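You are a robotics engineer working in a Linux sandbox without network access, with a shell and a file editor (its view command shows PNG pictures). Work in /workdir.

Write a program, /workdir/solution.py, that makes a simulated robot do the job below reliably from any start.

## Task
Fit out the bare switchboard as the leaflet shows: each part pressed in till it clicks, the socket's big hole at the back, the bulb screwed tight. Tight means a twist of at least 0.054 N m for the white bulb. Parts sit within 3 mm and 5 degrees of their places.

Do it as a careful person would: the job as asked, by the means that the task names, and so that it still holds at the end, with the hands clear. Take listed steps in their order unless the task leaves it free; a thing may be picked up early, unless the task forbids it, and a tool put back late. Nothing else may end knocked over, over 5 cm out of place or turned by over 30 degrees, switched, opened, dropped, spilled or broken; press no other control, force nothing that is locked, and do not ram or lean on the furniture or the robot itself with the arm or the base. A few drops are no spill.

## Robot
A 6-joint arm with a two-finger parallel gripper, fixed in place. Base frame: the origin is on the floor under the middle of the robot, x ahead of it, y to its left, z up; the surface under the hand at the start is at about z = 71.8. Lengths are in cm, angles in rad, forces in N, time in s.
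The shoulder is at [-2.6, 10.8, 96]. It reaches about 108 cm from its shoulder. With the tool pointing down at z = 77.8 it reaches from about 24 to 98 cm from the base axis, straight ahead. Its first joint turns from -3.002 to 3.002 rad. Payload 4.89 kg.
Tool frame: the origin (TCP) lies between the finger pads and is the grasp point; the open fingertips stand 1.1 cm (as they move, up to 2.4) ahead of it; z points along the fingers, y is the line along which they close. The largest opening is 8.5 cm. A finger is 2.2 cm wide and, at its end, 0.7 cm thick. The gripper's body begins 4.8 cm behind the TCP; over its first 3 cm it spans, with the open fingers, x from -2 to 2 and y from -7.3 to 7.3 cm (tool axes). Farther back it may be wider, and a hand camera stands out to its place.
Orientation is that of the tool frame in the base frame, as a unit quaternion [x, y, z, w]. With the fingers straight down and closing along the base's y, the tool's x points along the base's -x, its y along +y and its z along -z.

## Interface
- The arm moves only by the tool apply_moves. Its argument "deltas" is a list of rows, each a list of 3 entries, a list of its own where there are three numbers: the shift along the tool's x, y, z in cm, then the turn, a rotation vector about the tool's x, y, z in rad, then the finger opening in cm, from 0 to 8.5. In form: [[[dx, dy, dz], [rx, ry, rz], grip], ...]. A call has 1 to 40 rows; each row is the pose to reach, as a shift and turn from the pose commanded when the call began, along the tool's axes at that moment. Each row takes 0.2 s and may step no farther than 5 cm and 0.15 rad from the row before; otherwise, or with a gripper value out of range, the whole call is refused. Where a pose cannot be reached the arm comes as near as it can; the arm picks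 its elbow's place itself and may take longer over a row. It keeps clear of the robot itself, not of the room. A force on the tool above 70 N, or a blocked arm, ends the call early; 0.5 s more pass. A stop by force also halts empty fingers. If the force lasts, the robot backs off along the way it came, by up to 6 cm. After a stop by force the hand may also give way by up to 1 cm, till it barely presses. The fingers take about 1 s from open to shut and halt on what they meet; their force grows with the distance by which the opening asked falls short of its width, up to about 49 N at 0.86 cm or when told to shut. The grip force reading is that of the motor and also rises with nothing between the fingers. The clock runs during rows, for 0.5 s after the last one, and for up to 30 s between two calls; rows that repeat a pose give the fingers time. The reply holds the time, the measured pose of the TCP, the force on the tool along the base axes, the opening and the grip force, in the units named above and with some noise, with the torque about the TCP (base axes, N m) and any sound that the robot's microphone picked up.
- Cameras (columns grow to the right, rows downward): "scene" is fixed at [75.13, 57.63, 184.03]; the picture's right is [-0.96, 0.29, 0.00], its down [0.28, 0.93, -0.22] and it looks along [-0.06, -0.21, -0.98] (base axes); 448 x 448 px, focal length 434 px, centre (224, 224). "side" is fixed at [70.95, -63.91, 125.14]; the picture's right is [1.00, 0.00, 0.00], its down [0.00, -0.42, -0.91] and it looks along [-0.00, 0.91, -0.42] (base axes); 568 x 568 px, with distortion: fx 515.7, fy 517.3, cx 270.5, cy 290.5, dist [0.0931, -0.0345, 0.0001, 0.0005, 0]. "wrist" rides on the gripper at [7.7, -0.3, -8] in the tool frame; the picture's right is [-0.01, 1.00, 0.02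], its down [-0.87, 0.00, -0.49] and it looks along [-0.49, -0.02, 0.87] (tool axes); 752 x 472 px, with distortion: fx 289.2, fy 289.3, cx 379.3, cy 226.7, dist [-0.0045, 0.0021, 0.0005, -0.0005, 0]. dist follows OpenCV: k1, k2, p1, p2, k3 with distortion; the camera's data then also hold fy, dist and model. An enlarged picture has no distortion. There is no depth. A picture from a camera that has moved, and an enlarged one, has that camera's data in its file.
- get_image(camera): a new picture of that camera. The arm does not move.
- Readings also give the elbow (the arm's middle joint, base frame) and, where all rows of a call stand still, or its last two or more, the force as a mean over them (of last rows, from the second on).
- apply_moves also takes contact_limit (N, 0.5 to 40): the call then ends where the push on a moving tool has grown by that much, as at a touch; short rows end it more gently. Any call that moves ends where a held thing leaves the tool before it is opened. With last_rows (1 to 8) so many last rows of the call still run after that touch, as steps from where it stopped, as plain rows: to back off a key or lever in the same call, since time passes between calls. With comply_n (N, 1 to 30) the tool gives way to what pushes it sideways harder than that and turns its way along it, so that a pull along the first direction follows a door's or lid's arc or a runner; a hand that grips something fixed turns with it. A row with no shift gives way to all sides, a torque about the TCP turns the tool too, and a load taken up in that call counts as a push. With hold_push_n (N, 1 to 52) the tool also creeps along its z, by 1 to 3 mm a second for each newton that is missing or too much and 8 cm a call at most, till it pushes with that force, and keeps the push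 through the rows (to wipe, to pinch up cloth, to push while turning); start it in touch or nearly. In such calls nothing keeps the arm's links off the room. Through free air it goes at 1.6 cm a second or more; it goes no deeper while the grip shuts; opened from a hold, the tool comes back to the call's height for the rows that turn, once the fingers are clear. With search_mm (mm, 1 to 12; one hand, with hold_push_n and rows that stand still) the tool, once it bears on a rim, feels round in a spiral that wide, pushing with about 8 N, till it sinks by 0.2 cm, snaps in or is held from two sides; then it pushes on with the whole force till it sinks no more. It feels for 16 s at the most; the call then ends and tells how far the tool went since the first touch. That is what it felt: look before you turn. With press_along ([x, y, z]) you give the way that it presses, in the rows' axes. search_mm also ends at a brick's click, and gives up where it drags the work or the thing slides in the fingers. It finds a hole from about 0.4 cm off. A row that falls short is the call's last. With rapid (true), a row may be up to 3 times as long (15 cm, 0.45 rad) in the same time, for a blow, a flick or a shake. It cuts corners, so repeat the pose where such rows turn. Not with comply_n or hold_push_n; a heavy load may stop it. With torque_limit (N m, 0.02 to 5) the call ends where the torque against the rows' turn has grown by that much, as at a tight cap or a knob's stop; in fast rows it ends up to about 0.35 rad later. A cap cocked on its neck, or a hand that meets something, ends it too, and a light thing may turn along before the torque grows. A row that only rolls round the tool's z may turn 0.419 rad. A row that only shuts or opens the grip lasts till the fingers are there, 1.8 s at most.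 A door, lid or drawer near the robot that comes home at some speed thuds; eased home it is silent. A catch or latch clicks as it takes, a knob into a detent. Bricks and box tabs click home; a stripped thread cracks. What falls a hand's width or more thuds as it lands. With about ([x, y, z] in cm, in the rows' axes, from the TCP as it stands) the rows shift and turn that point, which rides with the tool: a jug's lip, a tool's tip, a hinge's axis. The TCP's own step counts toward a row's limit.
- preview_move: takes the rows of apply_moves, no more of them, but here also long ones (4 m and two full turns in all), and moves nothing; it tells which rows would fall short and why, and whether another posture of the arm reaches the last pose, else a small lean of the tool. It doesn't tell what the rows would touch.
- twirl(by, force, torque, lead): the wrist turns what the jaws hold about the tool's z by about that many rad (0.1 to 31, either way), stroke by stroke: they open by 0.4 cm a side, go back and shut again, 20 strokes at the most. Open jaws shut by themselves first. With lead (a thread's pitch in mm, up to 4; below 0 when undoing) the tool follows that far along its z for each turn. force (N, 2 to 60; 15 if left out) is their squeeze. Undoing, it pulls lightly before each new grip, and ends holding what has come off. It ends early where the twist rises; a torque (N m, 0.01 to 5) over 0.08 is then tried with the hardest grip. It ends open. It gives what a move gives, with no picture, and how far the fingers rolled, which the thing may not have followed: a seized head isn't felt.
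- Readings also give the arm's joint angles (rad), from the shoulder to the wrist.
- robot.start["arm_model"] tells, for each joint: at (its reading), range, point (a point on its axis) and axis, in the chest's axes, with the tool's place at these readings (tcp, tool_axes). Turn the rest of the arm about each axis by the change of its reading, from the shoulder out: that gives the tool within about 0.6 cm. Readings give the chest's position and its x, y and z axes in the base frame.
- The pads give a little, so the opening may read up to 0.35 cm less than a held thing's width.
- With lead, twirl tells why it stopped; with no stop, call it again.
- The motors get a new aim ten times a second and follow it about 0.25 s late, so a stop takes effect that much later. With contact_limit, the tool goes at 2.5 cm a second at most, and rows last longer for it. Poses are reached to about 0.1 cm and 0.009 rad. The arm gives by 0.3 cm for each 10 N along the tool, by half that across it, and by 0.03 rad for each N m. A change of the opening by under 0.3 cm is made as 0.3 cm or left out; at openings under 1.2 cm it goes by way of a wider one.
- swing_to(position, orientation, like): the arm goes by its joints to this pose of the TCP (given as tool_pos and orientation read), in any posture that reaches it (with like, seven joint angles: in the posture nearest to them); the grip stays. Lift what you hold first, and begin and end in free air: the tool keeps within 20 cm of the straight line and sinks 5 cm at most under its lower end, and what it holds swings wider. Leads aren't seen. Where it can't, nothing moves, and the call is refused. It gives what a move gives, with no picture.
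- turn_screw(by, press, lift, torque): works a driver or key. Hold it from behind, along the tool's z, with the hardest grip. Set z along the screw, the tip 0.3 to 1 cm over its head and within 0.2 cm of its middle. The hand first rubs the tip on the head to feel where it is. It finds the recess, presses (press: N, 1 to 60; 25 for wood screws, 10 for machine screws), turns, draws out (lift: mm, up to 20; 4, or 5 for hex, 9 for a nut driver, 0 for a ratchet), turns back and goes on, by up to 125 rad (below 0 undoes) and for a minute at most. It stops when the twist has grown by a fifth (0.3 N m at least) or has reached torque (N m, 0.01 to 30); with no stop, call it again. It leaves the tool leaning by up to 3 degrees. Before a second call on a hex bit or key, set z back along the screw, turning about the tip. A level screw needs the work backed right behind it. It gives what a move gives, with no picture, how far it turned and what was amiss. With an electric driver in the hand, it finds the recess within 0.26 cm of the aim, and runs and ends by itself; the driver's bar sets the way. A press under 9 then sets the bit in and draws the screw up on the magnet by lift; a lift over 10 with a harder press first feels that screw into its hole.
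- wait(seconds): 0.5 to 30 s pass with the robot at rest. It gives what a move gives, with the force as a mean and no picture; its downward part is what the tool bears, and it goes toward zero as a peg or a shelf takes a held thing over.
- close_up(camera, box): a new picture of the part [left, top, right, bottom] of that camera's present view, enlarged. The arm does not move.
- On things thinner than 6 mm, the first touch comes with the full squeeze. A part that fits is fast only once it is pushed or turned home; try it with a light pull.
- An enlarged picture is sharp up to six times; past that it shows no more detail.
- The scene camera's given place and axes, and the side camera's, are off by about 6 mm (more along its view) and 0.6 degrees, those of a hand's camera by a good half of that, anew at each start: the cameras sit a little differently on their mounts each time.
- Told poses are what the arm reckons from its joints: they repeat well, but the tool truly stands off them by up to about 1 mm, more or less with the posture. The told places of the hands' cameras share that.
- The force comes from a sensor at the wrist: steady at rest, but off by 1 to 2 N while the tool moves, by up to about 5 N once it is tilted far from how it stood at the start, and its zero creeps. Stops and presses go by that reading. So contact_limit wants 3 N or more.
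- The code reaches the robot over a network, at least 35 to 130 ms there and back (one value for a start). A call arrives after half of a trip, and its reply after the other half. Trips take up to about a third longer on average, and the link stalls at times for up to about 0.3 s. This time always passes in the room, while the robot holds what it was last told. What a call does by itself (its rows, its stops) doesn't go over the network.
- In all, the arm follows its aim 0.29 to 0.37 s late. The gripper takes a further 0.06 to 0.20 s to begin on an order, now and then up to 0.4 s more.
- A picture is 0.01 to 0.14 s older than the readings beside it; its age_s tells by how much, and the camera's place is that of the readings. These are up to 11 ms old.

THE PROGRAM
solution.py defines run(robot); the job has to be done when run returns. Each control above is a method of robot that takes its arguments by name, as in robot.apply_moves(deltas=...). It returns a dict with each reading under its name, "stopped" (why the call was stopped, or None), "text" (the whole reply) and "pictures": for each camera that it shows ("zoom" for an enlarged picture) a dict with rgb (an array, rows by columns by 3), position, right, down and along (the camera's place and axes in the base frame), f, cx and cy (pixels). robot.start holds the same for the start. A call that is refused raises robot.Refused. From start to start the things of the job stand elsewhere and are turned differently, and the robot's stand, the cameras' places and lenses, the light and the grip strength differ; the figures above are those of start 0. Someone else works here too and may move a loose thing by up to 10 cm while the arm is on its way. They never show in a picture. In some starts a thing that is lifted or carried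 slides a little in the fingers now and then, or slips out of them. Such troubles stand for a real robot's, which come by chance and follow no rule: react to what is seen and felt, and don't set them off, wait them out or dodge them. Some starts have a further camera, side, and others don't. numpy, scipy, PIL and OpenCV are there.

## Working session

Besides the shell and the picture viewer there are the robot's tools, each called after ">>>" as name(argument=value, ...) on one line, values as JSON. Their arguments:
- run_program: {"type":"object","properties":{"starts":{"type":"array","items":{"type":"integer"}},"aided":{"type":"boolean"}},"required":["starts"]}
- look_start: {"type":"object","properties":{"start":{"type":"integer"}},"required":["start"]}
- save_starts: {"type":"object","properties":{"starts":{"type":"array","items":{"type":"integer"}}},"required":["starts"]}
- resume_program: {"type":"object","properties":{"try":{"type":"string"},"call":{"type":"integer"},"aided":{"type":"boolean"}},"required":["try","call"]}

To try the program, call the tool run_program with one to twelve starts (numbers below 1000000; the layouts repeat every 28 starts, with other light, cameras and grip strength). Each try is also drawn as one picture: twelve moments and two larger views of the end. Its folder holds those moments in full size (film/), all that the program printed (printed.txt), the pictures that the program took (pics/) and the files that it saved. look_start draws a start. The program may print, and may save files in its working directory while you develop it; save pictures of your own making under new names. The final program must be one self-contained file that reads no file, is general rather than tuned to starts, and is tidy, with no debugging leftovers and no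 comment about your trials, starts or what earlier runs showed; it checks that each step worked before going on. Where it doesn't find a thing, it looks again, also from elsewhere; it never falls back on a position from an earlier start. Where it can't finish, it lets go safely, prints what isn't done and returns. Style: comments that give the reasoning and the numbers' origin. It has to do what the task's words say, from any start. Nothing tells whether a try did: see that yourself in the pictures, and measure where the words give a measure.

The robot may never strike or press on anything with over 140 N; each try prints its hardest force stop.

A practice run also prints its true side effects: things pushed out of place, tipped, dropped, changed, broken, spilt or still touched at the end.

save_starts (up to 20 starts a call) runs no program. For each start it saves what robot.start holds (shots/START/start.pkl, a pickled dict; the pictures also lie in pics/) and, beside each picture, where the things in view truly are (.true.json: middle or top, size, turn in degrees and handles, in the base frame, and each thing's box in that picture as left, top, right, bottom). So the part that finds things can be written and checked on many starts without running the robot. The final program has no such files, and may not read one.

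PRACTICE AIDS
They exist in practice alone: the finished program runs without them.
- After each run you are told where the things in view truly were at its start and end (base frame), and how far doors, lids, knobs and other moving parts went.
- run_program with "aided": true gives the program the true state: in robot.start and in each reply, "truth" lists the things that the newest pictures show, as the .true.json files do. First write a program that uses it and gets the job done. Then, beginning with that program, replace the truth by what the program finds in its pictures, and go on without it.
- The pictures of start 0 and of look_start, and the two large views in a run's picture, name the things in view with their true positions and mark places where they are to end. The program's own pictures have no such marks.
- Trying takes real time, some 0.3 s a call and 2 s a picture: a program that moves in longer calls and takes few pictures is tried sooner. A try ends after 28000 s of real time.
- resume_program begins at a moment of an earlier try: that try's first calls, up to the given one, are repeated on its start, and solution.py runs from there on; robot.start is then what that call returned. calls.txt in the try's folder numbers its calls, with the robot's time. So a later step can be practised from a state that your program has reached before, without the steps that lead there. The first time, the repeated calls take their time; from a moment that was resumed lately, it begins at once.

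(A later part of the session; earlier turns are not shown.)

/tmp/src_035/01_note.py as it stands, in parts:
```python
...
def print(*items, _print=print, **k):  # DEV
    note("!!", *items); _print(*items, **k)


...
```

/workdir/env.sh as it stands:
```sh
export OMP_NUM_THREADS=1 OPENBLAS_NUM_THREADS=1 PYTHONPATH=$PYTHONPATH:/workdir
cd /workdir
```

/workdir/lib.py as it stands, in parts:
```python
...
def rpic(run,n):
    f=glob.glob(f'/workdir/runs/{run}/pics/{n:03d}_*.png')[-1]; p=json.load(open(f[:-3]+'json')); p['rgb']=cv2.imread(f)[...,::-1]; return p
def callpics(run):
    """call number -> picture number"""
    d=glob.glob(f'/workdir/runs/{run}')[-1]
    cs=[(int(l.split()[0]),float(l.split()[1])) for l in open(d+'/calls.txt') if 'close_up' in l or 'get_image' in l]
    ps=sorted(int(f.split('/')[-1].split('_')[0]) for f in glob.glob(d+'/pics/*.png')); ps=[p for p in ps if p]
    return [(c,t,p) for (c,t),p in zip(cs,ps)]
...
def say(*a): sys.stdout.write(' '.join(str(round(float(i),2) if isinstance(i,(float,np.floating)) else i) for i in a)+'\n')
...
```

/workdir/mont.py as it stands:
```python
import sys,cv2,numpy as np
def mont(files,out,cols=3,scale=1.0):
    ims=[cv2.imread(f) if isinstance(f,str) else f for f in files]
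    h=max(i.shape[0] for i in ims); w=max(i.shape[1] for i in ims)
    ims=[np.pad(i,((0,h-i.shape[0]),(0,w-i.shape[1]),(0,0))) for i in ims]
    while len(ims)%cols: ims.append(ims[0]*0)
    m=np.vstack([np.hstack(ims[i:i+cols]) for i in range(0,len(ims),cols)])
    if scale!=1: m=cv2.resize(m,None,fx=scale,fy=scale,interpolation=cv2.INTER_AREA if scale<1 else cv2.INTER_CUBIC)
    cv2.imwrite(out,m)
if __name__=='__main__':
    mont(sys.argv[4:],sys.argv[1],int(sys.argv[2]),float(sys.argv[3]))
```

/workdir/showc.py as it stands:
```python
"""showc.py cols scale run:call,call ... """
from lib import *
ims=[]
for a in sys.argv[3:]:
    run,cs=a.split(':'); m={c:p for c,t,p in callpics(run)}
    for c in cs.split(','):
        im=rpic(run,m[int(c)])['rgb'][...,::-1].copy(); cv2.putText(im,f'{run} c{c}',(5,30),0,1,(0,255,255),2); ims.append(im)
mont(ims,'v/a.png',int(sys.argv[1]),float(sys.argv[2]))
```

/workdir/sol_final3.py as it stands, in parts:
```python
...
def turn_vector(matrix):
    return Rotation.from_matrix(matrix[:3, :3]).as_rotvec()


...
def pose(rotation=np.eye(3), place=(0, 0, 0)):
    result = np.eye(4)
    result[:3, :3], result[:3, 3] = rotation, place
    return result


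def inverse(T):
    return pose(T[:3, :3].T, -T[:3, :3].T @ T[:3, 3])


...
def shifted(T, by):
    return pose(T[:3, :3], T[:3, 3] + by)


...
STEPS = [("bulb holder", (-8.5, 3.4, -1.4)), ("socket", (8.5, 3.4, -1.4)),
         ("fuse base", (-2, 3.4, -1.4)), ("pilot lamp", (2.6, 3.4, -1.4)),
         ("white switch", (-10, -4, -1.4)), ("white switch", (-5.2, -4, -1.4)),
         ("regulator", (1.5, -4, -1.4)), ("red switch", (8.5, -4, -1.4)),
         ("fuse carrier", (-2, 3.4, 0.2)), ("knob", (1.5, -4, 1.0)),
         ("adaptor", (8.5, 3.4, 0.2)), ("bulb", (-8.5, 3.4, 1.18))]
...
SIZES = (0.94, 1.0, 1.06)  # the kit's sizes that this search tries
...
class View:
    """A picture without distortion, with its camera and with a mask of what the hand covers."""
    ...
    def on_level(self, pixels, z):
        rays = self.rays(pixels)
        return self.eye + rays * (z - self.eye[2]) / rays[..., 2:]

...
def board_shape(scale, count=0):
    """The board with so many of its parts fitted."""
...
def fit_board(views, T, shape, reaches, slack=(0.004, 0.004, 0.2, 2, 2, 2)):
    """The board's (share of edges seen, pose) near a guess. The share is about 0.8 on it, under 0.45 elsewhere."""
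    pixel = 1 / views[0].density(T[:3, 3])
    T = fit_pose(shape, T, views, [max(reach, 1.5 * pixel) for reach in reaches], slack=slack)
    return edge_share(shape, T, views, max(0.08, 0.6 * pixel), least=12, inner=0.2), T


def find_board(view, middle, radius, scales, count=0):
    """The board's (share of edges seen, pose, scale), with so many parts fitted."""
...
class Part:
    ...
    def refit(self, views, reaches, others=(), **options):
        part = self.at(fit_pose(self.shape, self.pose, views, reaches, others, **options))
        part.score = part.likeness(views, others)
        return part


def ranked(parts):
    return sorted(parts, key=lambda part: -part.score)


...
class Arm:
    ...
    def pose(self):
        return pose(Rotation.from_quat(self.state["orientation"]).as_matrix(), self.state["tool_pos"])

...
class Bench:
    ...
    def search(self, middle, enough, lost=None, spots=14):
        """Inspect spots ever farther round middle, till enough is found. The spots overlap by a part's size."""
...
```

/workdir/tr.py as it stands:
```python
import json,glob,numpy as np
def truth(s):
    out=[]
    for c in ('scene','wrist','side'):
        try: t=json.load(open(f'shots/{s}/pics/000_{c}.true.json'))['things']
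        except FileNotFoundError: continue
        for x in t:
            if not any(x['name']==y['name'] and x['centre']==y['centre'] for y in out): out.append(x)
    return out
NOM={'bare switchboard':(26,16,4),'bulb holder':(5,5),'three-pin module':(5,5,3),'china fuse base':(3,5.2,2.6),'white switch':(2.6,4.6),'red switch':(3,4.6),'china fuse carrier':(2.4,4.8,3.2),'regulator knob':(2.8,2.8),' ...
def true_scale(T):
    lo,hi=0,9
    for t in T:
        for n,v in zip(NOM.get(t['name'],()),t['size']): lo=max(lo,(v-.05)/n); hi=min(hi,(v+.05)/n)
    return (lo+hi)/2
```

```bash
cd /workdir && cat src/30_vision.py src/42_eyes.py
```

```text
# ------------------------------------------------------------------ pictures and fitting


def camera_pose(picture):
    axes = np.column_stack([picture["right"], picture["down"], picture["along"]])
    return pose(Rotation.from_matrix(axes).as_matrix(), picture["position"])


class View:
    """A picture without distortion, with its camera and with a mask of what the hand covers."""

    def __init__(self, picture, mount=np.eye(4), cast=1.0):
        self.rgb, self.f, self.cast = np.ascontiguousarray(picture["rgb"]), picture["f"], np.float32(cast)
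        self.centre = np.array([picture["cx"], picture["cy"]]) - 0.5  # pixel i spans i to i + 1
        if "dist" in picture:
            lens = np.array([[self.f, 0, self.centre[0]], [0, picture["fy"], self.centre[1]], [0, 0, 1]])
            ideal = lens.copy()
            ideal[1, 1] = self.f
            self.rgb = cv2.undistort(self.rgb, lens, np.array(picture["dist"], float), None, ideal)
        self.size = np.array(self.rgb.shape[1::-1])
        self.told = camera_pose(picture)
        self.pose = self.told @ mount
        self.free = np.ones(self.rgb.shape[:2], np.uint8)
        self.dull_ground = True
        self._tones, self._lines = {}, {}

    @property
    def eye(self):
        return self.pose[:3, 3]

    def project(self, points):
        local = (points - self.eye) @ self.pose[:3, :3]
        return self.centre + self.f * local[..., :2] / np.maximum(local[..., 2:], 0.5)

    def rays(self, pixels):
        flat = (np.asarray(pixels, float) - self.centre) / self.f
        return unit(np.concatenate([flat, np.ones_like(flat[..., :1])], -1)) @ self.pose[:3, :3].T

    def on_level(self, pixels, z):
        rays = self.rays(pixels)
        return self.eye + rays * (z - self.eye[2]) / rays[..., 2:]

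    def density(self, point):
        """Pixels to the cm at a point."""
        return self.f / max(3.0, (point - self.eye) @ self.pose[:3, 2])

    def without(self, solids):
        """The mask of the free pixels, less those that show one of these convex solids."""
        mask = self.free.copy()
        for corners in solids:
            cv2.fillConvexPoly(mask, cv2.convexHull(np.clip(self.project(corners), -9000, 9000).astype(np.int32)), 0)
        return mask

    def cover(self, corners):
        self.free = self.without([corners])

    def at(self, image, pixels):
        column, row = ((pixels[..., i] + 0.5).astype(np.int32).clip(0, self.size[i] - 1) for i in (0, 1))
        return image.reshape(-1, *image.shape[2:]).take(row * self.size[0] + column, axis=0)

    def shows(self, pixels):
        return (pixels > 2).all(-1) & (pixels < self.size - 3).all(-1) & (self.at(self.free, pixels) > 0)

    def tone(self, blur=1):
        """The square root of the colours, so that edges in the dark count about as much as bright ones."""
        if blur not in self._tones:
            self._tones[blur] = cv2.GaussianBlur(np.sqrt(self.rgb.astype(np.float32) + 8), (0, 0), blur)
        return self._tones[blur]

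    def greys(self):
        """The tints of all pixels that are nearly grey."""
        rgb = cv2.blur(self.rgb, (3, 3)).astype(np.float32)
        grey = rgb[(rgb.min(2) > 0.65 * rgb.max(2)) & (rgb.max(2) < 245) & (rgb.min(2) > 40)]
        return grey / grey.mean(1, keepdims=True)

    def colours(self):
        """For each pixel, which of the HUES it may be. The limits take in the parts' colours in any light;
        "bright" and "vivid" are the cores of white and orange, which little else shares."""
        raw = cv2.blur(self.rgb, (3, 3)).astype(np.float32)
        rgb = (raw + 1) / self.cast
        r, g, b = np.moveaxis(rgb, -1, 0)
        low, high = rgb.min(2), rgb.max(2)
        white = min(255, max(np.percentile(low, 99), 2.6 * np.median(low)))  # the counter has a third of its brightness
        pale, warm = low > 0.62 * high, (b < 0.65 * r) & (g > 0.55 * r)
        blue = (b > 1.35 * r) & (b - r > 18)
        r = r * np.interp(raw[..., 0], (235, 255), (1, 1.25))  # overexposed, red reads too low and orange looks yellow
        self.dev = rgb  # DEV
        return np.dstack([pale & (low > 0.42 * white), pale & (low > 0.64 * white),
                          (high < 0.5 * white) & (high - low < 24),
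                          (b < 0.6 * r) & (g < 0.8 * r) & (g - b > 0.09 * r) & (r - g > 35),
                          (b < 0.54 * r) & (g < 0.75 * r) & (g - b > 0.12 * r) & (r - g > 45),
                          (g < 0.57 * r) & (g - b < 0.22 * r) & (r > 100), blue, warm, low > 0.5 * high, warm])

    def lines(self, spread):
        spread = round(1.25 ** round(np.log(max(spread, 1)) / np.log(1.25)), 2)
        if spread not in self._lines:
            self._lines[spread] = line_map(self.tone(), cv2.erode(self.free, np.ones((5, 5))), spread)
        return self._lines[spread]


def line_map(tone, valid, spread):
    """The edges of a picture, smeared by spread pixels, as (cos, sin) of twice their direction.
    Its product with that of a model's edge is about 1 on a like edge, and averages to 0 in clutter."""
    dx, dy = cv2.Sobel(tone, -1, 1, 0) / 4, cv2.Sobel(tone, -1, 0, 1) / 4
    xx, yy, xy = (dx * dx).sum(2), (dy * dy).sum(2), (dx * dy).sum(2)
    thin = cv2.Canny((dx * 1000).astype(np.int16), (dy * 1000).astype(np.int16), 60, 100, L2gradient=True) > 0
    lines = np.dstack([yy - xx, -2 * xy]) * (thin * valid / (xx + yy + 0.3 ** 2))[..., None]
    lines = cv2.GaussianBlur(lines.astype(np.float32), (0, 0), spread) * np.float32(2.5 * spread)
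    return lines / np.maximum(1, norm(lines, axis=2, keepdims=True))


def doubled(direction):
    x, y = np.moveaxis(unit(direction), -1, 0)
    return np.stack([x * x - y * y, 2 * x * y], -1).astype(np.float32)


class Edges:
    """Where a picture shows the edges of a shape, sought within reach (cm) of where a pose puts them."""

    def __init__(self, shape, T, view, reach, others=()):
        index, bounds = shape.edges_seen(apply(inverse(T), view.eye))
        points = apply(T, shape.point[index])
        keep = view.shows(view.project(points)) & ~hidden(points, view.eye, others)
        index, bounds, points = index[keep], bounds[keep], points[keep]
        self.local, self.length, self.colour = shape.point[index], shape.length[index], shape.edge_colour[index]
        self.bounds, self.is_mark, self.view = bounds, shape.is_mark[index], view
        self.plane, self.strength, self.miss = np.zeros((0, 3)), np.zeros(0), np.zeros(0)
        if not len(index):
            return
        pixels = view.project(points)
        along = view.project(points + 0.01 * shape.tangent[index] @ T[:3, :3].T) - pixels
        density = view.f / np.maximum((points - view.eye) @ view.pose[:3, 2], 3)
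        self.length = self.length * np.minimum(1, norm(along, axis=1) / (0.01 * density))  # as foreshortened
        along = unit(along)
        outward = view.project(points + 0.01 * (shape.face_a + shape.face_b)[index] @ T[:3, :3].T) - pixels
        outward[self.is_mark] = (view.project(points + 0.01 * shape.face_b[index] @ T[:3, :3].T) - pixels)[self.is_mark]
        across = along[:, ::-1] * [1, -1]
        across *= np.where((across * outward).sum(1) < 0, -1, 1)[:, None]

        span = np.maximum(2.5, reach * density)
        blur = 1 if np.median(span) < 18 else 2 if np.median(span) < 36 else 4
        steps = np.linspace(-1, 1, 25)
        line = (pixels[:, None] + across[:, None] * (span[:, None] * steps)[..., None])

        def tone(offset):
            where = (line + blur * offset[:, None]).astype(np.float32)
            return cv2.remap(view.tone(blur), where[..., 0], where[..., 1], cv2.INTER_LINEAR,
                             borderMode=cv2.BORDER_REPLICATE)

        change = tone(across) - tone(-across)
        contrast = np.maximum(0, norm(change, axis=2) - 0.7 * norm(tone(along) - tone(-along), axis=2))
        # White plastic is brighter than a dull ground; dark plastic and holes are darker than any.
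        expected = np.isin(self.colour, ("dark", "hole")).astype(int) - (self.colour == "white") * view.dull_ground
        likely = np.where((expected * bounds)[:, None] * change.sum(2) < 0, 0.25, 1) * contrast
        peak = np.zeros_like(contrast)
        peak[:, 1:-1] = (contrast[:, 1:-1] > contrast[:, :-2]) & (contrast[:, 1:-1] >= contrast[:, 2:])
        best = np.clip((peak * np.sqrt(likely) * np.exp(-steps ** 2)).argmax(1), 1, len(steps) - 2)
        rows = np.arange(len(best))
        a, b, c = (contrast[rows, best + k] for k in (-1, 0, 1))
        vertex = np.clip((a - c) / np.minimum(2 * (a - 2 * b + c), -1e-9), -0.5, 0.5)  # of a parabola through the peak
        offset = span * (steps[best] + (steps[1] - steps[0]) * vertex)
        found = pixels + across * offset[:, None]
        # Each edge piece found has to lie in a plane through the eye; its normal is kept in the camera's axes.
        self.plane = unit(np.cross(view.rays(found), view.rays(found + along))) @ view.pose[:3, :3]
        self.strength = np.clip(((peak * likely)[rows, best] - 0.08) / 0.35, 0, 1)  # grain alone gives about 0.1
        self.miss = offset / density

    def support(self, tolerance):
        """For each edge piece, from 0 to 1, how plainly the picture shows it just there."""
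        return self.strength * np.exp(-0.5 * (self.miss / tolerance) ** 2)

    def errors(self, T, camera=None, scale=1.0):
        camera = self.view.pose if camera is None else camera
        return (apply(inverse(camera) @ T, self.local * scale) * self.plane).sum(1)


def hidden(points, eye, others):
    """Which points are behind one of the others, given as (shape, pose)."""
    result = np.zeros(len(points), bool)
    for shape, T in others:
        near = np.flatnonzero(norm(np.cross(unit(points - eye), apply(T, shape.middle) - eye), axis=1) < shape.radius)
        if len(near):
            result[near] |= shape.hides(apply(inverse(T), points[near]), apply(inverse(T), eye))
    return result


def fit_pose(shape, T, views, reaches, others=(), slack=(0.5, 0.5, 0.5, 2, 2, 2), axes=np.eye(3)):
    """Move a shape till its edges lie on those in the views, seeking them within ever less reach.
    slack tells how far the pose given may be wrong: three turns and three shifts, in the axes given."""
    first = T
    frame = np.kron(np.eye(2), axes)
    prior = frame @ np.diag(1 / np.square(slack)) @ frame.T
    for reach in reaches:
        seen = [Edges(shape, T, view, reach, others) for view in views]
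        planes = np.vstack([e.plane @ e.view.pose[:3, :3].T for e in seen])
        local = np.vstack([e.local for e in seen]) - shape.middle
        trust = np.concatenate([e.strength * e.length for e in seen])
        for spread in (reach / 2, reach / 4, reach / 5):
            error = np.concatenate([e.errors(T) for e in seen])
            # Stray edges count for little, and none for more than the models are worth: half a millimetre.
            weight = trust / (1 + (error / spread) ** 2) / (spread ** 2 + 0.05 ** 2)
            slope = np.hstack([np.cross(local @ T[:3, :3].T, planes), planes])
            middle = apply(T, shape.middle)
            strayed = np.r_[turn_vector(T[:3, :3] @ first[:3, :3].T), middle - apply(first, shape.middle)]
            step = -np.linalg.solve(slope.T * weight @ slope + prior, slope.T @ (weight * error) + prior @ strayed)
            T = shifted(turned(T, step[:3], middle), step[3:])
    return T


def edge_share(shape, T, views, tolerance, least=1.0, inner=1.0):
    """The share of a shape's edges that the views bear out, counted on at least so many cm of them.
    inner is the weight of edges within one piece of plastic, which often don't show."""
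    seen = [Edges(shape, T, view, 2.5 * tolerance) for view in views]
    weights = np.concatenate([e.length * np.where(e.bounds | (e.colour == "wood"), 1, inner) for e in seen])
    return np.concatenate([e.support(tolerance) for e in seen]) @ weights / max(least, weights.sum())


def colour_share(shape, T, views, others=()):
    """The share of a shape's visible faces that have their own colour in the views."""
    counts = np.zeros(2)
    for view in views:
        index = shape.patches_seen(apply(inverse(T), view.eye))
        points = apply(T, shape.patch[index])
        pixels = view.project(points)
        shown = view.shows(pixels) & ~hidden(points, view.eye, others)
        near = pixels[:, None] + circle(2, 0, n=4)[:, :2]  # colours mix at borders
        right = view.at(view.colours, near).any(1)[np.arange(len(index)), shape.patch_hue[index]]
        counts += (right & shown).sum(), shown.sum()
    return counts[0] / max(counts[1], 1)


# ------------------------------------------------------------------ the cameras


class Eyes:
    """Takes pictures as Views. mount is how the hand camera truly sits, against its told place;
    cast is the tint of its enlarged pictures."""

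    def __init__(self, robot, arm):
        self.robot, self.arm, self.mount, self.cast = robot, arm, np.eye(4), 1.0
        self.lens = robot.get_image(camera="wrist")["pictures"]["wrist"]
        self.bracket = inverse(arm.pose) @ camera_pose(self.lens)
        # The clear field lies between the picture's top edge and the fingertips; angles are from the tool's z.
        place, along = self.bracket[:3, 3], self.bracket[:3, 2]
        top = np.arctan2(-along[0], along[2]) - np.arctan(self.lens["cy"] / self.lens["f"])
        tips = np.arctan2(place[0] - PAD_WIDTH / 2, tip_reach(WIDE_OPEN) - place[2])
        self.field_middle, self.field_half = (tips + top) / 2, (tips - top) / 2

    def scene(self):
        return View(self.robot.get_image(camera="scene")["pictures"]["scene"])

    def wide(self):
        return self.from_hand(self.robot.get_image(camera="wrist")["pictures"]["wrist"])

    def zoom(self, point, radius):
        """An enlarged picture that shows radius above and below the point, and 1.6 times that to the sides."""
        lens, local = self.lens, apply(inverse(self.arm.pose @ self.bracket @ self.mount), point)
        size, depth = np.array(lens["rgb"].shape[1::-1]), max(local[2], 3)
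        half = size * np.clip(radius * lens["f"] / depth / size[1], 1 / 12, 1 / 2)
        middle = np.clip([lens["cx"], lens["cy"]] + lens["f"] * local[:2] / depth, half, size - half)
        corners = [int(edge) for edge in (*(middle - half), *(middle + half))]
        return self.from_hand(self.robot.close_up(camera="wrist", box=corners)["pictures"]["zoom"])

    def from_hand(self, picture):
        view = View(picture, self.mount, self.cast)
        for low, high in hand_boxes(np.clip(self.arm.width, 0, WIDE_OPEN))[:12]:
            view.cover(apply(self.tool(view), grid(*zip(low - 0.08, high + 0.08))))
        return view

    def tool(self, view):
        """The tool's pose when a view was taken, finer than the rounded readings tell it."""
        return view.told @ inverse(self.bracket)

    def vantage(self, point, distance, yaw, lean=0.0, side=0.0):
        """The tool pose that has a point in the clear field, side rad off its middle, with the tool leaning out."""
        R = turn(Z * yaw) @ DOWN @ turn(-Y * lean)
        sight = unit(np.array([-np.tan(self.field_middle), np.tan(side), 1]))
        return pose(R, point - R @ (sight * distance + self.bracket[:3, 3]))
```

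```bash
cd /workdir && . ./env.sh && python3 showc.py 3 0.7 039_start481:85,87,147,149,371,373,415,550,570
```

```text
Traceback (most recent call last):
  File "/workdir/showc.py", line 7, in <module>
    im=rpic(run,m[int(c)])['rgb'][...,::-1].copy(); cv2.putText(im,f'{run} c{c}',(5,30),0,1,(0,255,255),2); ims.append(im)
                ~^^^^^^^^
KeyError: 415
```

View /workdir/v/a.png

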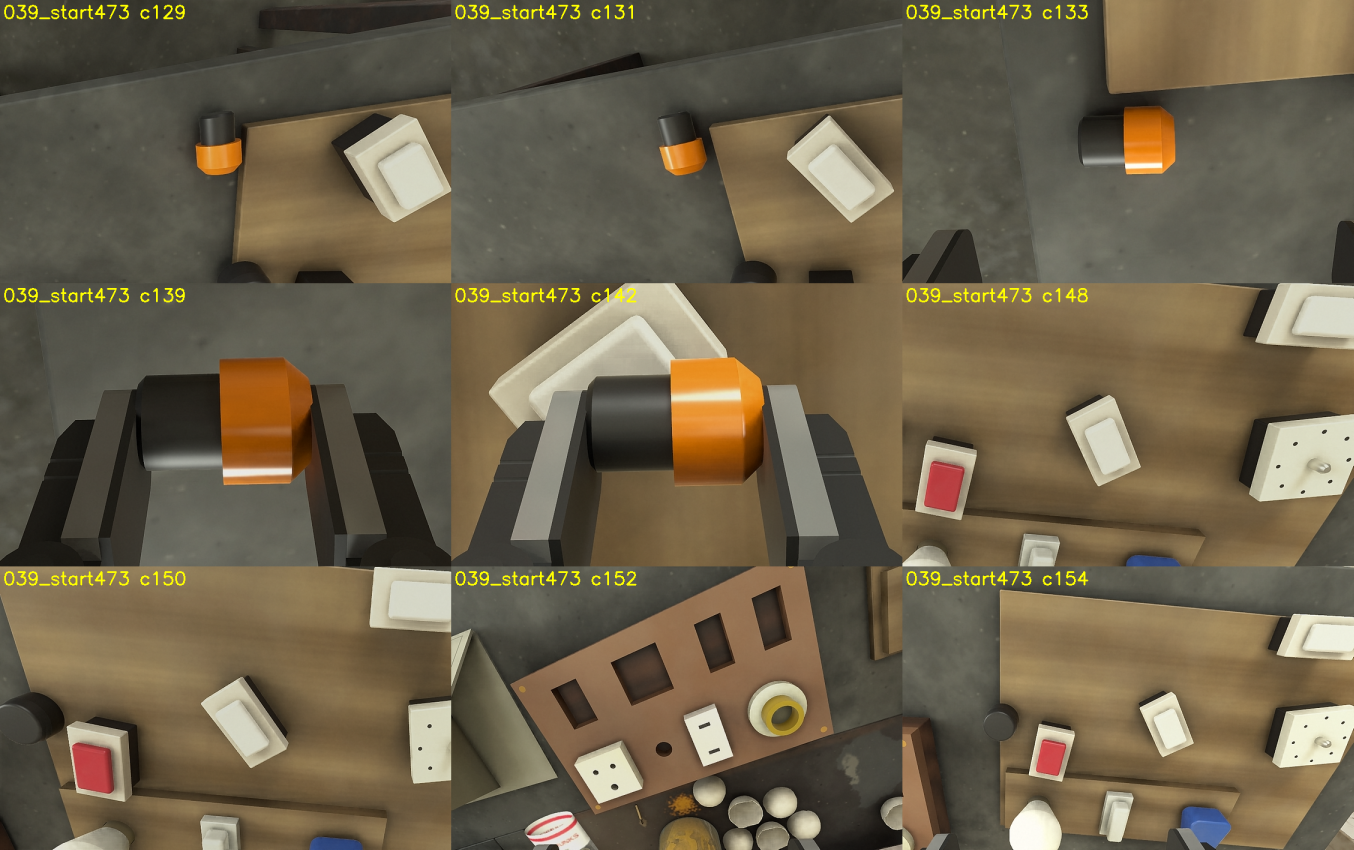

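```bash
cd /workdir && cat resume.py src/01_note.py src/99_dev.py build.sh final.sh; grep -h "pop" runs/*/log.txt | head -20; grep -l "pop" runs/*/log.txt
```

```text
"""resume.py run call: builds solution.py with the job's state after that call"""
import sys,pickle,base64,os
os.system('./build.sh'); d=pickle.load(open(f'runs/{sys.argv[1]}/snaps.pkl','rb'))[int(sys.argv[2])+1]; d.pop('reply'); d.pop('call')
s=open('solution.py').read().replace('RESUME = None','RESUME = %r'%base64.b64encode(pickle.dumps(d))); open('solution.py','w').write(s)
import time, pickle, traceback, base64  # DEV
np.set_printoptions(precision=2, suppress=True, linewidth=200)  # DEV
RESUME = None  # DEV
ONE_STEP = True  # DEV


class Tap:  # DEV
    n, job, snaps, log = 0, None, {}, []

    def __init__(s, r): s.r = r; s.start = r.start; s.Refused = r.Refused

    def __getattr__(s, name):
        def f(**k):
            Tap.n += 1
            o = getattr(s.r, name)(**k)
            j = Tap.job
            if o.get("stopped") and "changed by as much" not in o["stopped"] and name != "twirl": note("    stop:", o["stopped"][:110])
            if j:
                P = lambda p: p and (p.name, p.pose.copy())
                Tap.snaps[Tap.n] = dict({a: b for a, b in j.__dict__.items() if a not in ("arm", "eyes") and not callable(b)}, clutter=list(j.clutter), loose=[P(p) for p in j.loose],
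                                        fitted=[P(p) for p in j.fitted], held=P(j.held), mount=j.eyes.mount, cast=j.eyes.cast, bracket=j.eyes.bracket, opening=j.arm.opening,
                                        reply={a: b for a, b in o.items() if a != "pictures"}, call=(name, k), width=j.arm.width)
            return o
        return f


def note(*items):  # DEV
    Tap.log.append(f"{Tap.n} " + " ".join(str(round(float(i), 2) if isinstance(i, (float, np.floating)) else i) for i in items))


def print(*items, _print=print, **k):  # DEV
    note("!!", *items); _print(*items, **k)


def restore(j, d):  # DEV
    j.picked, j.felt, j.fast, j.doubts = [], [], False, set()
    for a, b in d.items():
        if a not in ("mount", "cast", "bracket", "opening", "reply", "call", "width"): setattr(j, a, b)
    P = lambda p: p and Part(p[0], j.scale, p[1])
    j.loose, j.fitted, j.held = [P(p) for p in j.loose], [P(p) for p in j.fitted], P(j.held)
    j.eyes.mount, j.eyes.cast, j.arm.opening = d["mount"], d.get("cast", (1.04, 1.01, .95)), d["opening"]




def run(robot, _run=run, _init=Job.__init__):  # DEV
    def init(j, r):
        _init(j, r); Tap.job = j
        if RESUME:
            restore(j, pickle.loads(base64.b64decode(RESUME))); j.look_round = j.survey = lambda: None
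            if ONE_STEP:
                def one(f=j.fit_next): f(); raise Trouble("dev stop")
                j.fit_next = one
    Job.__init__ = init
    try:
        _run(Tap(robot))
    except Exception:
        note(traceback.format_exc()); raise
    finally:
        note("end", time.process_time())
        open("log.txt", "w").write("\n".join(Tap.log) + "\n"); pickle.dump(Tap.snaps, open("snaps.pkl", "wb"))
#!/bin/sh
cd /workdir && cat src/*.py > solution.py && python3 -m py_compile solution.py && python3 -m pyflakes solution.py 2>/dev/null; wc solution.py
#!/bin/sh
# builds solution.py without the DEV lines
cd /workdir && cat $(ls src/*.py | grep -v -e 01_note -e 99_dev) | grep -v -e '# DEV$' -e '^ *note(' > solution.py && python3 -m py_compile solution.py && python3 -m pyflakes solution.py 2>/dev/null; wc solution.py
249     heard: pop 411.8
386     heard: pop 624.9
463     heard: pop 742.6
runs/014_start7/log.txt
runs/031_start363/log.txt
runs/035_start424/log.txt
```

```bash
cd /workdir && . ./env.sh && python3 showc.py 3 0.7 039_start481:85,87,148,149,371,373,416,550,570 2>/dev/null || python3 showc.py 3 0.7 039_start481:85,87,147,149,371,373,416,550,570
```

```text
(no output)
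```

View /workdir/v/a.png

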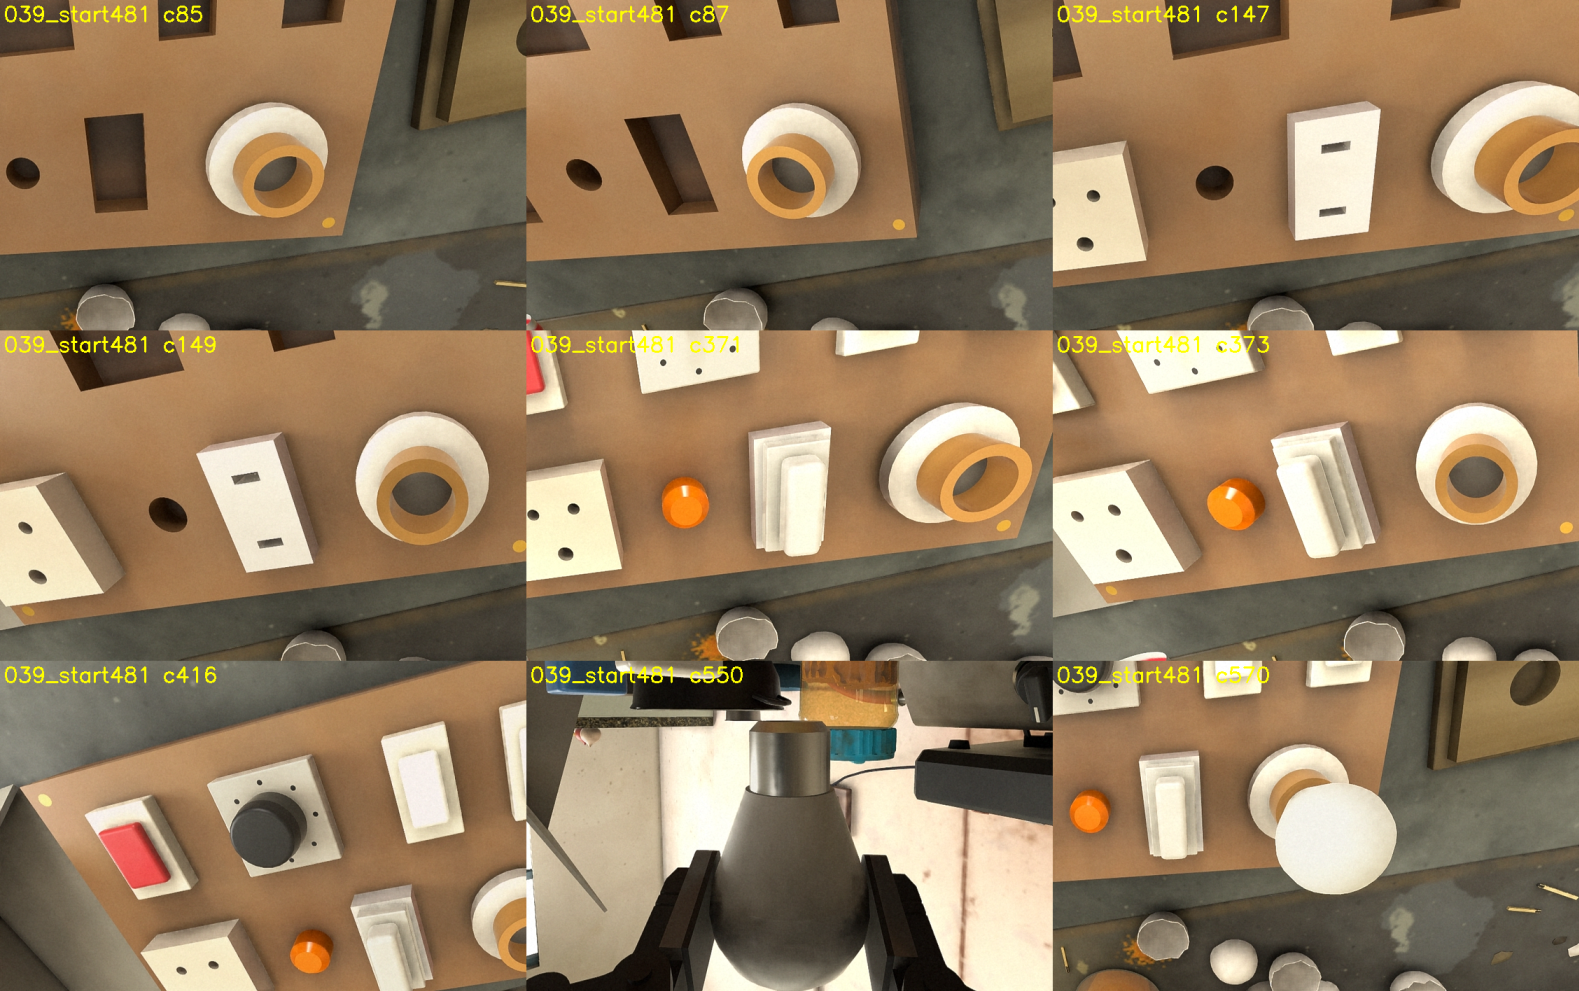

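```bash
cd /workdir && . ./env.sh && cat src/32_find.py | sed -n 1,75p; sed -n 1,60p src/34_spot.py
```

```text
# ------------------------------------------------------------------ finding the large things

LEVEL = (0.003, 0.003, 0.2, 2, 2, 0.1)  # slack for a thing that stands flat on the table
UPRIGHT = (0.0001, 0.0001, 0.3, 2, 2, 2)  # and for one that stands straight at any height


def find_outlines(view, outlines, middle, radius, scales, yaws, cell=0.35):
    """The likeliest (pose, scale) of a wooden thing's outlines, level at the height of middle and within radius
    of it. The picture is redrawn as if seen from straight above, where each turn and size is one correlation."""
    half = int((norm(outlines[0][:, :2], axis=1).max() + 1.5) * max(scales) / cell) + 2
    steps = np.arange(-int(radius / cell) - half, int(radius / cell) + half + 1) * cell
    ground = np.dstack([*np.meshgrid(steps, steps), np.zeros((len(steps),) * 2)]) + middle
    pixels = view.project(ground).astype(np.float32)
    blur = 1 if view.density(middle) * cell < 3 else 2
    above = cv2.remap(view.tone(blur), pixels[..., 0], pixels[..., 1], cv2.INTER_LINEAR,
                      borderMode=cv2.BORDER_REPLICATE)
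    shown = cv2.erode(view.shows(pixels).astype(np.uint8), None)
    warmth = above[..., 0] / above[..., 2]  # wood is redder than the grey counter, whatever the colour cast
    wood = np.clip((warmth - np.percentile(warmth, 30)) / 0.12, 0, 1) * shown
    features = np.dstack([line_map(above, shown, 1.1), wood]).astype(np.float32)
    points, ways, _ = map(np.array, zip(*[piece for outline in outlines for piece in along_outline(outline, cell)]))
    rim, rim_ways, _ = map(np.array, zip(*along_outline(outlines[0], cell)))
    found = []
    for scale, yaw in itertools.product(scales, yaws):
        R = turn(Z * yaw)
        pattern = np.zeros((2 * half + 1, 2 * half + 1, 3), np.float32)
        for places, channels, values in ((points, slice(2), doubled(ways @ R[:2].T)),
                                         (rim + 1.2 * np.cross(Z, rim_ways), 2, 1),
                                         (rim - 1.2 * np.cross(Z, rim_ways), 2, -0.5)):
            column, row = np.rint(places @ R[:2].T * scale / cell).astype(int).T + half
            np.add.at(pattern, (row, column, channels), values)
        _, score, _, (column, row) = cv2.minMaxLoc(cv2.matchTemplate(features, pattern, cv2.TM_CCORR))
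        found.append((score, pose(R, ground[row + half, column + half]), scale))
    return [item[1:] for item in sorted(found, key=lambda item: -item[0])[:8]]


@functools.lru_cache(None)
def board_shape(scale, count=0):
    """The board with so many of its parts fitted."""
    solids, marks = list(BOARD_SOLIDS), list(BOARD_MARKS)
    for name, seat in STEPS[:count]:
        kind = KINDS[name]
        solids += [(colour, corners + seat)
                   for colour, corners in kind["solids"] if corners[:, 2].max() > kind["depth"] + 0.05]
        marks += [(colour, outline + seat) for colour, outline in kind["marks"]]
    return Shape(solids, marks, scale, 0.5)


def fit_board(views, T, shape, reaches, slack=(0.004, 0.004, 0.2, 2, 2, 2)):
    """The board's (share of edges seen, pose) near a guess. The share is about 0.8 on it, under 0.45 elsewhere."""
    pixel = 1 / views[0].density(T[:3, 3])
    T = fit_pose(shape, T, views, [max(reach, 1.5 * pixel) for reach in reaches], slack=slack)
    return edge_share(shape, T, views, max(0.08, 0.6 * pixel), least=12, inner=0.2), T


def find_board(view, middle, radius, scales, count=0):
    """The board's (share of edges seen, pose, scale), with so many parts fitted."""
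    fits, outlines = [], [oblong(26, 16, 0)] + BOARD_HOLES[count:]
    for guess, scale in find_outlines(view, outlines, middle, radius, scales, np.radians(range(0, 360, 4))):
        for half_turn in (0, np.pi):
            T = guess @ pose(turn(Z * half_turn))
            fits.append((*fit_board([view], T, board_shape(scale, count), (1, 0.6, 0.4, 0.15)), scale))
    return max(fits, key=lambda item: item[0])


def find_tray(view, middle, radius, scale):
    """The tray's (share of edges seen, pose); middle lies on the table."""
    shape, fits = Shape(TRAY_SOLIDS, (), scale, 0.7), []
    for T, _ in find_outlines(view, TRAY_OUTLINES, middle + Z, radius, [scale], np.radians(range(0, 360, 3))):
        for half_turn in (0, np.pi):
            guess = shifted(T, -Z) @ pose(turn(Z * half_turn))
            guess = fit_pose(shape, guess, [view], (1, 0.6, 0.4, 0.3), slack=LEVEL)
            fits.append((edge_share(shape, guess, [view], 0.15, least=150), guess))
    return max(fits, key=lambda item: item[0])

# ------------------------------------------------------------------ telling the parts


@functools.lru_cache(None)
def part_shape(name, scale, spacing=0.3):
    return Shape(KINDS[name]["solids"], KINDS[name]["marks"], scale, spacing)


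class Part:
    def __init__(self, name, scale, T, score=0.0):
        self.name, self.scale, self.pose, self.score = name, scale, T, score
        self.kind, self.shape = KINDS[name], part_shape(name, scale)

    @property
    def middle(self):
        return apply(self.pose, self.shape.middle)

    def at(self, T):
        return Part(self.name, self.scale, T, self.score)

    def distance(self, points):
        return self.shape.distance(apply(inverse(self.pose), np.atleast_2d(points)))

    def likeness(self, views, others=()):
        """From 0 to 1, how well the views show the part just so, by its outlines and by its colours."""
        shape, edges = self.shape, np.zeros(2)
        for view in views:
            tolerance = max(0.07, 1.4 / view.density(self.middle))
            seen = Edges(shape, self.pose, view, 2.5 * tolerance, others)
            # Edges within one colour, and those of dark plastic in its own shadow, often don't show.
            weight = seen.length * np.where(seen.bounds, 1, 0.2) * np.where(seen.colour == "dark", 0.4, 1)
            edges += seen.support(tolerance) @ weight, weight.sum()
        return (edges[0] / max(edges[1], 1.2 * shape.radius * len(views))
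                * min(1, 1.04 * colour_share(shape, self.pose, views, others)) ** 1.5
                * 0.8 ** sum(self.name == "knob" and self.shows_other_end(view) for view in views))

    def shows_other_end(self, view):
        """Whether the knob faces the view with its other end. Its outline hardly tells that, but its bore does:
        it has under half the brightness of the foot round it, whereas the top is even to a few percent."""
        facing = unit(apply(inverse(self.pose), view.eye) - self.shape.middle)[2]
        z = 2 * self.shape.middle[2] * (facing > 0)
        core, ring = (view.at(view.tone(), view.project(apply(self.pose, circle(radius, z)))).mean(1) ** 2
                      for radius in (0.2, 0.8))
        share = core.min() / np.percentile(ring, 15)
        return facing > 0.3 and share < 0.6 or facing < -0.3 and share > 0.9

    def refit(self, views, reaches, others=(), **options):
        part = self.at(fit_pose(self.shape, self.pose, views, reaches, others, **options))
        part.score = part.likeness(views, others)
        return part


def ranked(parts):
    return sorted(parts, key=lambda part: -part.score)


def obstacles(parts):
    return [(part.shape, part.pose) for part in parts]
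```

```bash
cd /workdir && for r in 031_start363 035_start424; do echo == $r; n=$(grep -n "heard: pop" runs/$r/log.txt | cut -d: -f1); sed -n "$((n-22)),$((n+22))p" runs/$r/log.txt | cut -c1-170; done
```

```text
== 031_start363
350     light push 0.71
351     firmer push 0.49
352     heard: snap 573.9
352     push 20 0.06 [-1.89 -1.43 15.33] None
361     board 0.88 [-0.04 -0.01  0.06]
361     seated 0.77 [-0.02 -0.02  0.05] [ 0. -0. -0.]
361 == knob 584.0 77.14
365     seen [('knob', 0.95, 0)] 7
365     plan True 0.13 [0. 0.] 2.8 4.0
367     last look 0.93 [0.01 0.   0.  ]
370     grip 2.8 2.69 16.3 [0.57 0.01 0.28]
371     weight -0.59
373     held 0.99 0.99 [-0.01  0.01 -0.01] [-0.  0. -0.]
376     held 0.99 0.99 [-0.  0. -0.] [-0.  0. -0.]
377     board 0.82 [ 0.06 -0.    0.05]
380     touch 0.15 [0.03 0.02] 0.0
381     push 20 0.12 [-5.15 -1.77 18.25] None
382     push 28 0.11 [-4.29 -0.29 26.46] None
383     push 32 0.1 [-5.47 -0.57 31.19] None
384     push 36 -0.03 [-3.87 -1.5  34.8 ] None
385     heard: snap 623.6
385     push 40 -0.19 [-1.92 -1.56 37.83] None
386     heard: pop 624.9
388     heard: snap 628.1
394     board 0.9 [-0.03  0.    0.05]
394     seated 0.95 [-0.04  0.    0.04] [ 0.  0. -0.]
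394 == adaptor 634.0 79.37
398     seen [('adaptor', 0.94, 0)] 7
398     plan True 0.2 [0. 0.] 3.66 4.86
400     last look 0.93 [-0.02 -0.02 -0.  ]
403     grip 3.66 3.65 16.4 [-0.61 -1.11  0.71]
404     weight -0.94
406     held 0.88 0.88 [-0.01  0.01 -0.  ] [ 0. -0. -0.]
409     held 0.88 0.88 [-0.01  0.    0.  ] [ 0.  0. -0.]
410     board 0.94 [-0.01  0.05  0.03]
413     touch 1.06 [-0.02  0.05] 0.02
414     push 20 0.52 [-4.39 -2.17 14.15] None
415     push 28 0.4 [-5.23 -3.17 25.43] None
416     push 32 0.31 [-6.25 -2.89 30.44] None
417     push 36 0.3 [-3.53 -1.28 35.13] None
418     push 40 0.3 [-4.57 -1.5  39.49] None
419     push 45 0.28 [-2.46  0.38 43.65] None
420     heard: snap 676.2
420     push 52 -0.24 [-2.98  0.13 47.11] None
429     board 0.85 [-0.06 -0.03  0.08]
== 035_start424
427     heard: snap 687.0
427     push 20 0.0 [-1.24 -1.2  15.74] None
436     board 0.89 [-0.    0.01  0.04]
436     seated 0.84 [ 0.   -0.01  0.11] [ 0. -0.  0.]
436 == knob 696.8 92.31
440     seen [('knob', 0.79, 0)] 2
440     plan True 0.36 [0. 0.] 2.61 3.81
442     last look 0.71 [-0.02 -0.01 -0.  ]
445     grip 2.61 2.6 16.3 [0.43 0.02 0.32]
446     weight -0.34
448     held 0.96 0.96 [-0.02  0.03 -0.01] [-0. -0. -0.]
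451     held 0.04 0.95 [ 0.04  0.01 -0.37] [-0.  -0.1  0. ]
452     board 0.89 [ 0.01 -0.    0.03]
455     touch 0.18 [-0.03 -0.02] 0.06
456     push 20 0.15 [-3.97 -0.97 15.64] None
457     push 28 0.13 [-5.49 -2.51 26.55] None
458     push 32 0.11 [-6.42 -0.75 30.61] None
459     push 36 0.06 [-4.5  -0.83 33.68] None
460     push 40 0.05 [-3.31 -1.46 38.59] None
461     push 45 0.05 [-1.15  0.71 43.84] None
462     heard: snap 741.3
462     push 52 0.02 [-2.84  0.11 50.27] None
463     heard: pop 742.6
472     board 0.92 [-0.04 -0.04  0.04]
472     seated 0.96 [-0.03 -0.02  0.14] [ 0. -0. -0.]
472 !! Trying again: the knob may not be fast yet.
476     board 0.89 [-0.    0.03  0.02]
480     seen [('knob', 0.94, 0)] 2
483     board 0.89 [ 0.01 -0.03  0.03]
483     last look 0.95 [ 0.04  0.   -0.08]
486     push 20 0.09 [-3.73 -0.98 18.44] None
487     push 28 0.07 [-4.07 -1.07 27.42] None
488     push 32 0.06 [-2.54 -0.34 31.3 ] None
489     heard: snap 774.5
489     push 36 -0.01 [-3.54 -0.4  34.94] None
492     pressed 0.0 0.0
499     board 0.92 [0.01 0.03 0.04]
499     seated 0.95 [-0.01 -0.    0.02] [ 0. -0. -0.]
499 == adaptor 785.9 96.76
503     seen [('adaptor', 0.98, 0)] 2
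503     plan True 0.3 [0.18 0.  ] 3.67 4.87
505     last look 0.97 [-0.01  0.01 -0.  ]
508     grip 3.67 3.64 15.7 [-0.    0.13  0.39]
509     weight -0.73
511     held 0.92 0.92 [-0.02  0.01 -0.  ] [-0.  0.  0.]
```

```bash
cd /workdir && . ./env.sh && cat > exp/z1.py <<'E'
from lib import *
run='039_start481'; m={c:p for c,t,p in callpics(run)}
def V(c): return View(rpic(run,m[c]))
v=V(6); mid=v.on_level(v.size/2,76.2)
share,B,s=find_board(v,mid,16,SIZES); say(share,B[:3,3],s)
def rel(cs,count,steps):
    vs=[]
    for c in cs:
        v=V(c); sh=board_shape(s,count)
        best=max((fit_board([v],shifted(B,(dx,dy,0)),board_shape(s,count),(0.9,0.6,0.4,0.25,0.15,0.08),(0.02,0.02,0.2,2,2,2)) for dx in (-.7,0,.7) for dy in (-.7,0,.7)),key=lambda i:i[0])
        v.pose=B@inverse(best[1])@v.pose; vs.append(v); say('  view',c,best[0])
    for i in steps:
        name,seat=STEPS[i]; S=B@pose(place=np.multiply(seat,s))
        seen=ranked([Part(name,s,shifted(S,up*Z)).refit(vs,(0.3,0.15,0.1),[(board_shape(s,0),B)],slack=(0.02,0.02,0.05,1,1,1)) for up in (0,.4,.8)])[0]
        off=inverse(S)@seen.pose; say(cs,name,seen.score,off[:3,3],np.degrees(turn_vector(off)))
rel((85,87),0,[0]); rel((147,149),3,[0,2]); rel((371,373),9,[0,2,8]); rel((533,535),11,[1,10]); rel((570,572),12,[0,2,8,11])
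E
python3 exp/z1.py
```

```text
0.93 [75.36 43.08 76.13] 1.06
  view 85 0.88
  view 87 0.89
(85, 87) bulb holder 0.99 [-0.   -0.    0.37] [ 0.05 -0.83  0.04]
  view 147 0.85
  view 149 0.91
(147, 149) bulb holder 0.97 [ 0.02 -0.03  0.35] [ 0.5  -0.73 -0.12]
(147, 149) fuse base 0.84 [0.02 0.02 0.01] [ 0.23 -0.38  0.08]
  view 371 0.82
  view 373 0.87
(371, 373) bulb holder 0.91 [-0.   -0.01  0.35] [ 0.14 -0.71 -0.13]
(371, 373) fuse base 0.56 [-0.01 -0.01  0.01] [0.12 0.51 0.02]
(371, 373) fuse carrier 0.67 [ 0.03 -0.03  0.08] [ 0.09 -0.07 -1.05]
  view 533 0.93
  view 535 0.95
(533, 535) socket 0.2 [-0.  0.  0.] [ 0.32 -0.03  0.22]
(533, 535) adaptor 0.82 [0.01 0.01 0.  ] [ 0.08 -0.1  -0.04]
  view 570 0.86
  view 572 0.88
(570, 572) bulb holder 0.37 [0.   0.   0.22] [ 0.25 -0.34 -0.12]
(570, 572) fuse base 0.5 [-0.01 -0.08  0.39] [0.31 0.13 0.15]
(570, 572) fuse carrier 0.8 [ 0.04  0.   -0.04] [ 0.17  0.1  -1.09]
(570, 572) bulb 0.79 [-0.04 -0.01  0.14] [ 0.01 -0.07  0.15]
```

```bash
cd /workdir && awk 'NR>=60 && NR<=88 {printf "%s %.1f (%.1f) %s\n", $1,$2,$2-p,$4} {p=$2}' runs/039_start481/calls.txt; grep -h "heard" runs/0[2-3]*/log.txt | sed 's/^[0-9]* *//; s/ [0-9.]*$//' | sort | uniq -c | sort -rn; grep -h " seated " runs/0{22,23,24,25,28,30,31,33,35,37,38}_*/log.txt | wc -l
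```

```text
60 137.8 (0.1) close_up
61 143.2 (5.4) apply_moves
62 143.3 (0.1) close_up
63 143.6 (0.3) close_up
64 145.5 (1.9) apply_moves
65 147.1 (1.6) apply_moves
66 149.1 (2.0) apply_moves
67 151.0 (1.9) apply_moves
68 152.8 (1.8) apply_moves
69 154.6 (1.8) apply_moves
70 156.5 (1.9) apply_moves
71 157.5 (1.0) apply_moves
72 159.0 (1.5) apply_moves
73 160.4 (1.4) apply_moves
74 161.8 (1.4) apply_moves
75 163.2 (1.4) apply_moves
76 164.7 (1.5) apply_moves
77 166.1 (1.4) apply_moves
78 167.6 (1.5) apply_moves
79 169.0 (1.4) apply_moves
80 170.4 (1.4) apply_moves
81 173.4 (3.0) apply_moves
82 174.8 (1.4) apply_moves
83 176.0 (1.2) apply_moves
84 177.8 (1.8) apply_moves
85 177.9 (0.1) close_up
86 179.9 (2.0) apply_moves
87 180.0 (0.1) close_up
88 183.0 (3.0) apply_moves
   1261 heard: snap
      2 heard: pop
      1 heard: thud
      1 heard: crash
1369
```

```bash
cd /workdir && . ./env.sh && cat > exp/z2.py <<'E'
import glob,re,collections,numpy as np
d=collections.defaultdict(list)
for f in sorted(glob.glob('runs/0[23]*/log.txt')):
    name=None;snap=False
    for l in open(f):
        m=re.search(r'== (.*?) [\d.]+ [\d.]+$',l)
        if m: name=m.group(1);snap=False
        if 'heard' in l and ('snap' in l or 'click' in l): snap=True
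        if 'heard' in l and 'pop' in l: snap=False
        m=re.search(r'seated (\S+) \[(.*?)\] \[(.*?)\]',l)
        if m: d[name,snap].append((float(m.group(2).split()[2]),float(m.group(1)),f.split('/')[1],int(l.split()[0])))
for k in sorted(d):
    z=np.array([i[0] for i in d[k]]); print(k,len(z),np.percentile(z,[0,1,10,50,90,99,100]).round(2),[i for i in sorted(d[k])[::-1][:4] if i[0]>0.17])
E
python3 exp/z2.py
```

```text
('adaptor', False) 2 [0.41 0.41 0.42 0.44 0.47 0.48 0.48] [(0.48, 0.89, '031_start351', 572), (0.41, 0.9, '031_start351', 522)]
('adaptor', True) 112 [-0.06 -0.05 -0.02  0.03  0.09  0.15  0.19] [(0.19, 0.92, '031_start363', 429)]
('bulb', False) 112 [-0.09 -0.07 -0.04 -0.    0.04  0.11  0.14] []
('bulb holder', True) 117 [-0.03 -0.03  0.    0.04  0.09  0.21  0.32] [(0.32, 0.9, '022_start140', 77), (0.21, 0.97, '031_start363', 80), (0.2, 0.96, '022_start202', 71), (0.19, 0.96, '030_start343', 97)]
('fuse base', True) 115 [-0.07 -0.05 -0.01  0.04  0.08  0.12  0.12] []
('fuse carrier', True) 117 [-0.04 -0.01  0.03  0.09  0.15  0.2   0.29] [(0.29, 0.69, '033_start398', 428), (0.2, 0.82, '021_start90', 50), (0.19, 0.8, '022_start174', 523), (0.19, 0.79, '020_start90', 57)]
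('knob', False) 1 [0.14 0.14 0.14 0.14 0.14 0.14 0.14] []
('knob', True) 113 [-0.11 -0.06 -0.04  0.02  0.07  0.1   0.1 ] []
('pilot lamp', True) 114 [-0.1  -0.05  0.    0.06  0.11  0.15  0.16] []
('red switch', True) 114 [-0.14 -0.02  0.04  0.08  0.13  0.17  0.21] [(0.21, 0.85, '030_start345', 356)]
('regulator', True) 114 [-0.03 -0.03  0.    0.05  0.11  0.16  0.17] []
('socket', True) 115 [-0.04 -0.03 -0.01  0.04  0.09  0.13  0.18] [(0.18, 0.7, '028_start304', 108)]
('white switch', True) 228 [0.   0.01 0.04 0.09 0.14 0.18 0.23] [(0.23, 0.85, '030_start345', 273), (0.19, 0.78, '022_start174', 283), (0.18, 0.81, '038_start469', 252), (0.18, 0.8, '031_start349', 277)]
```

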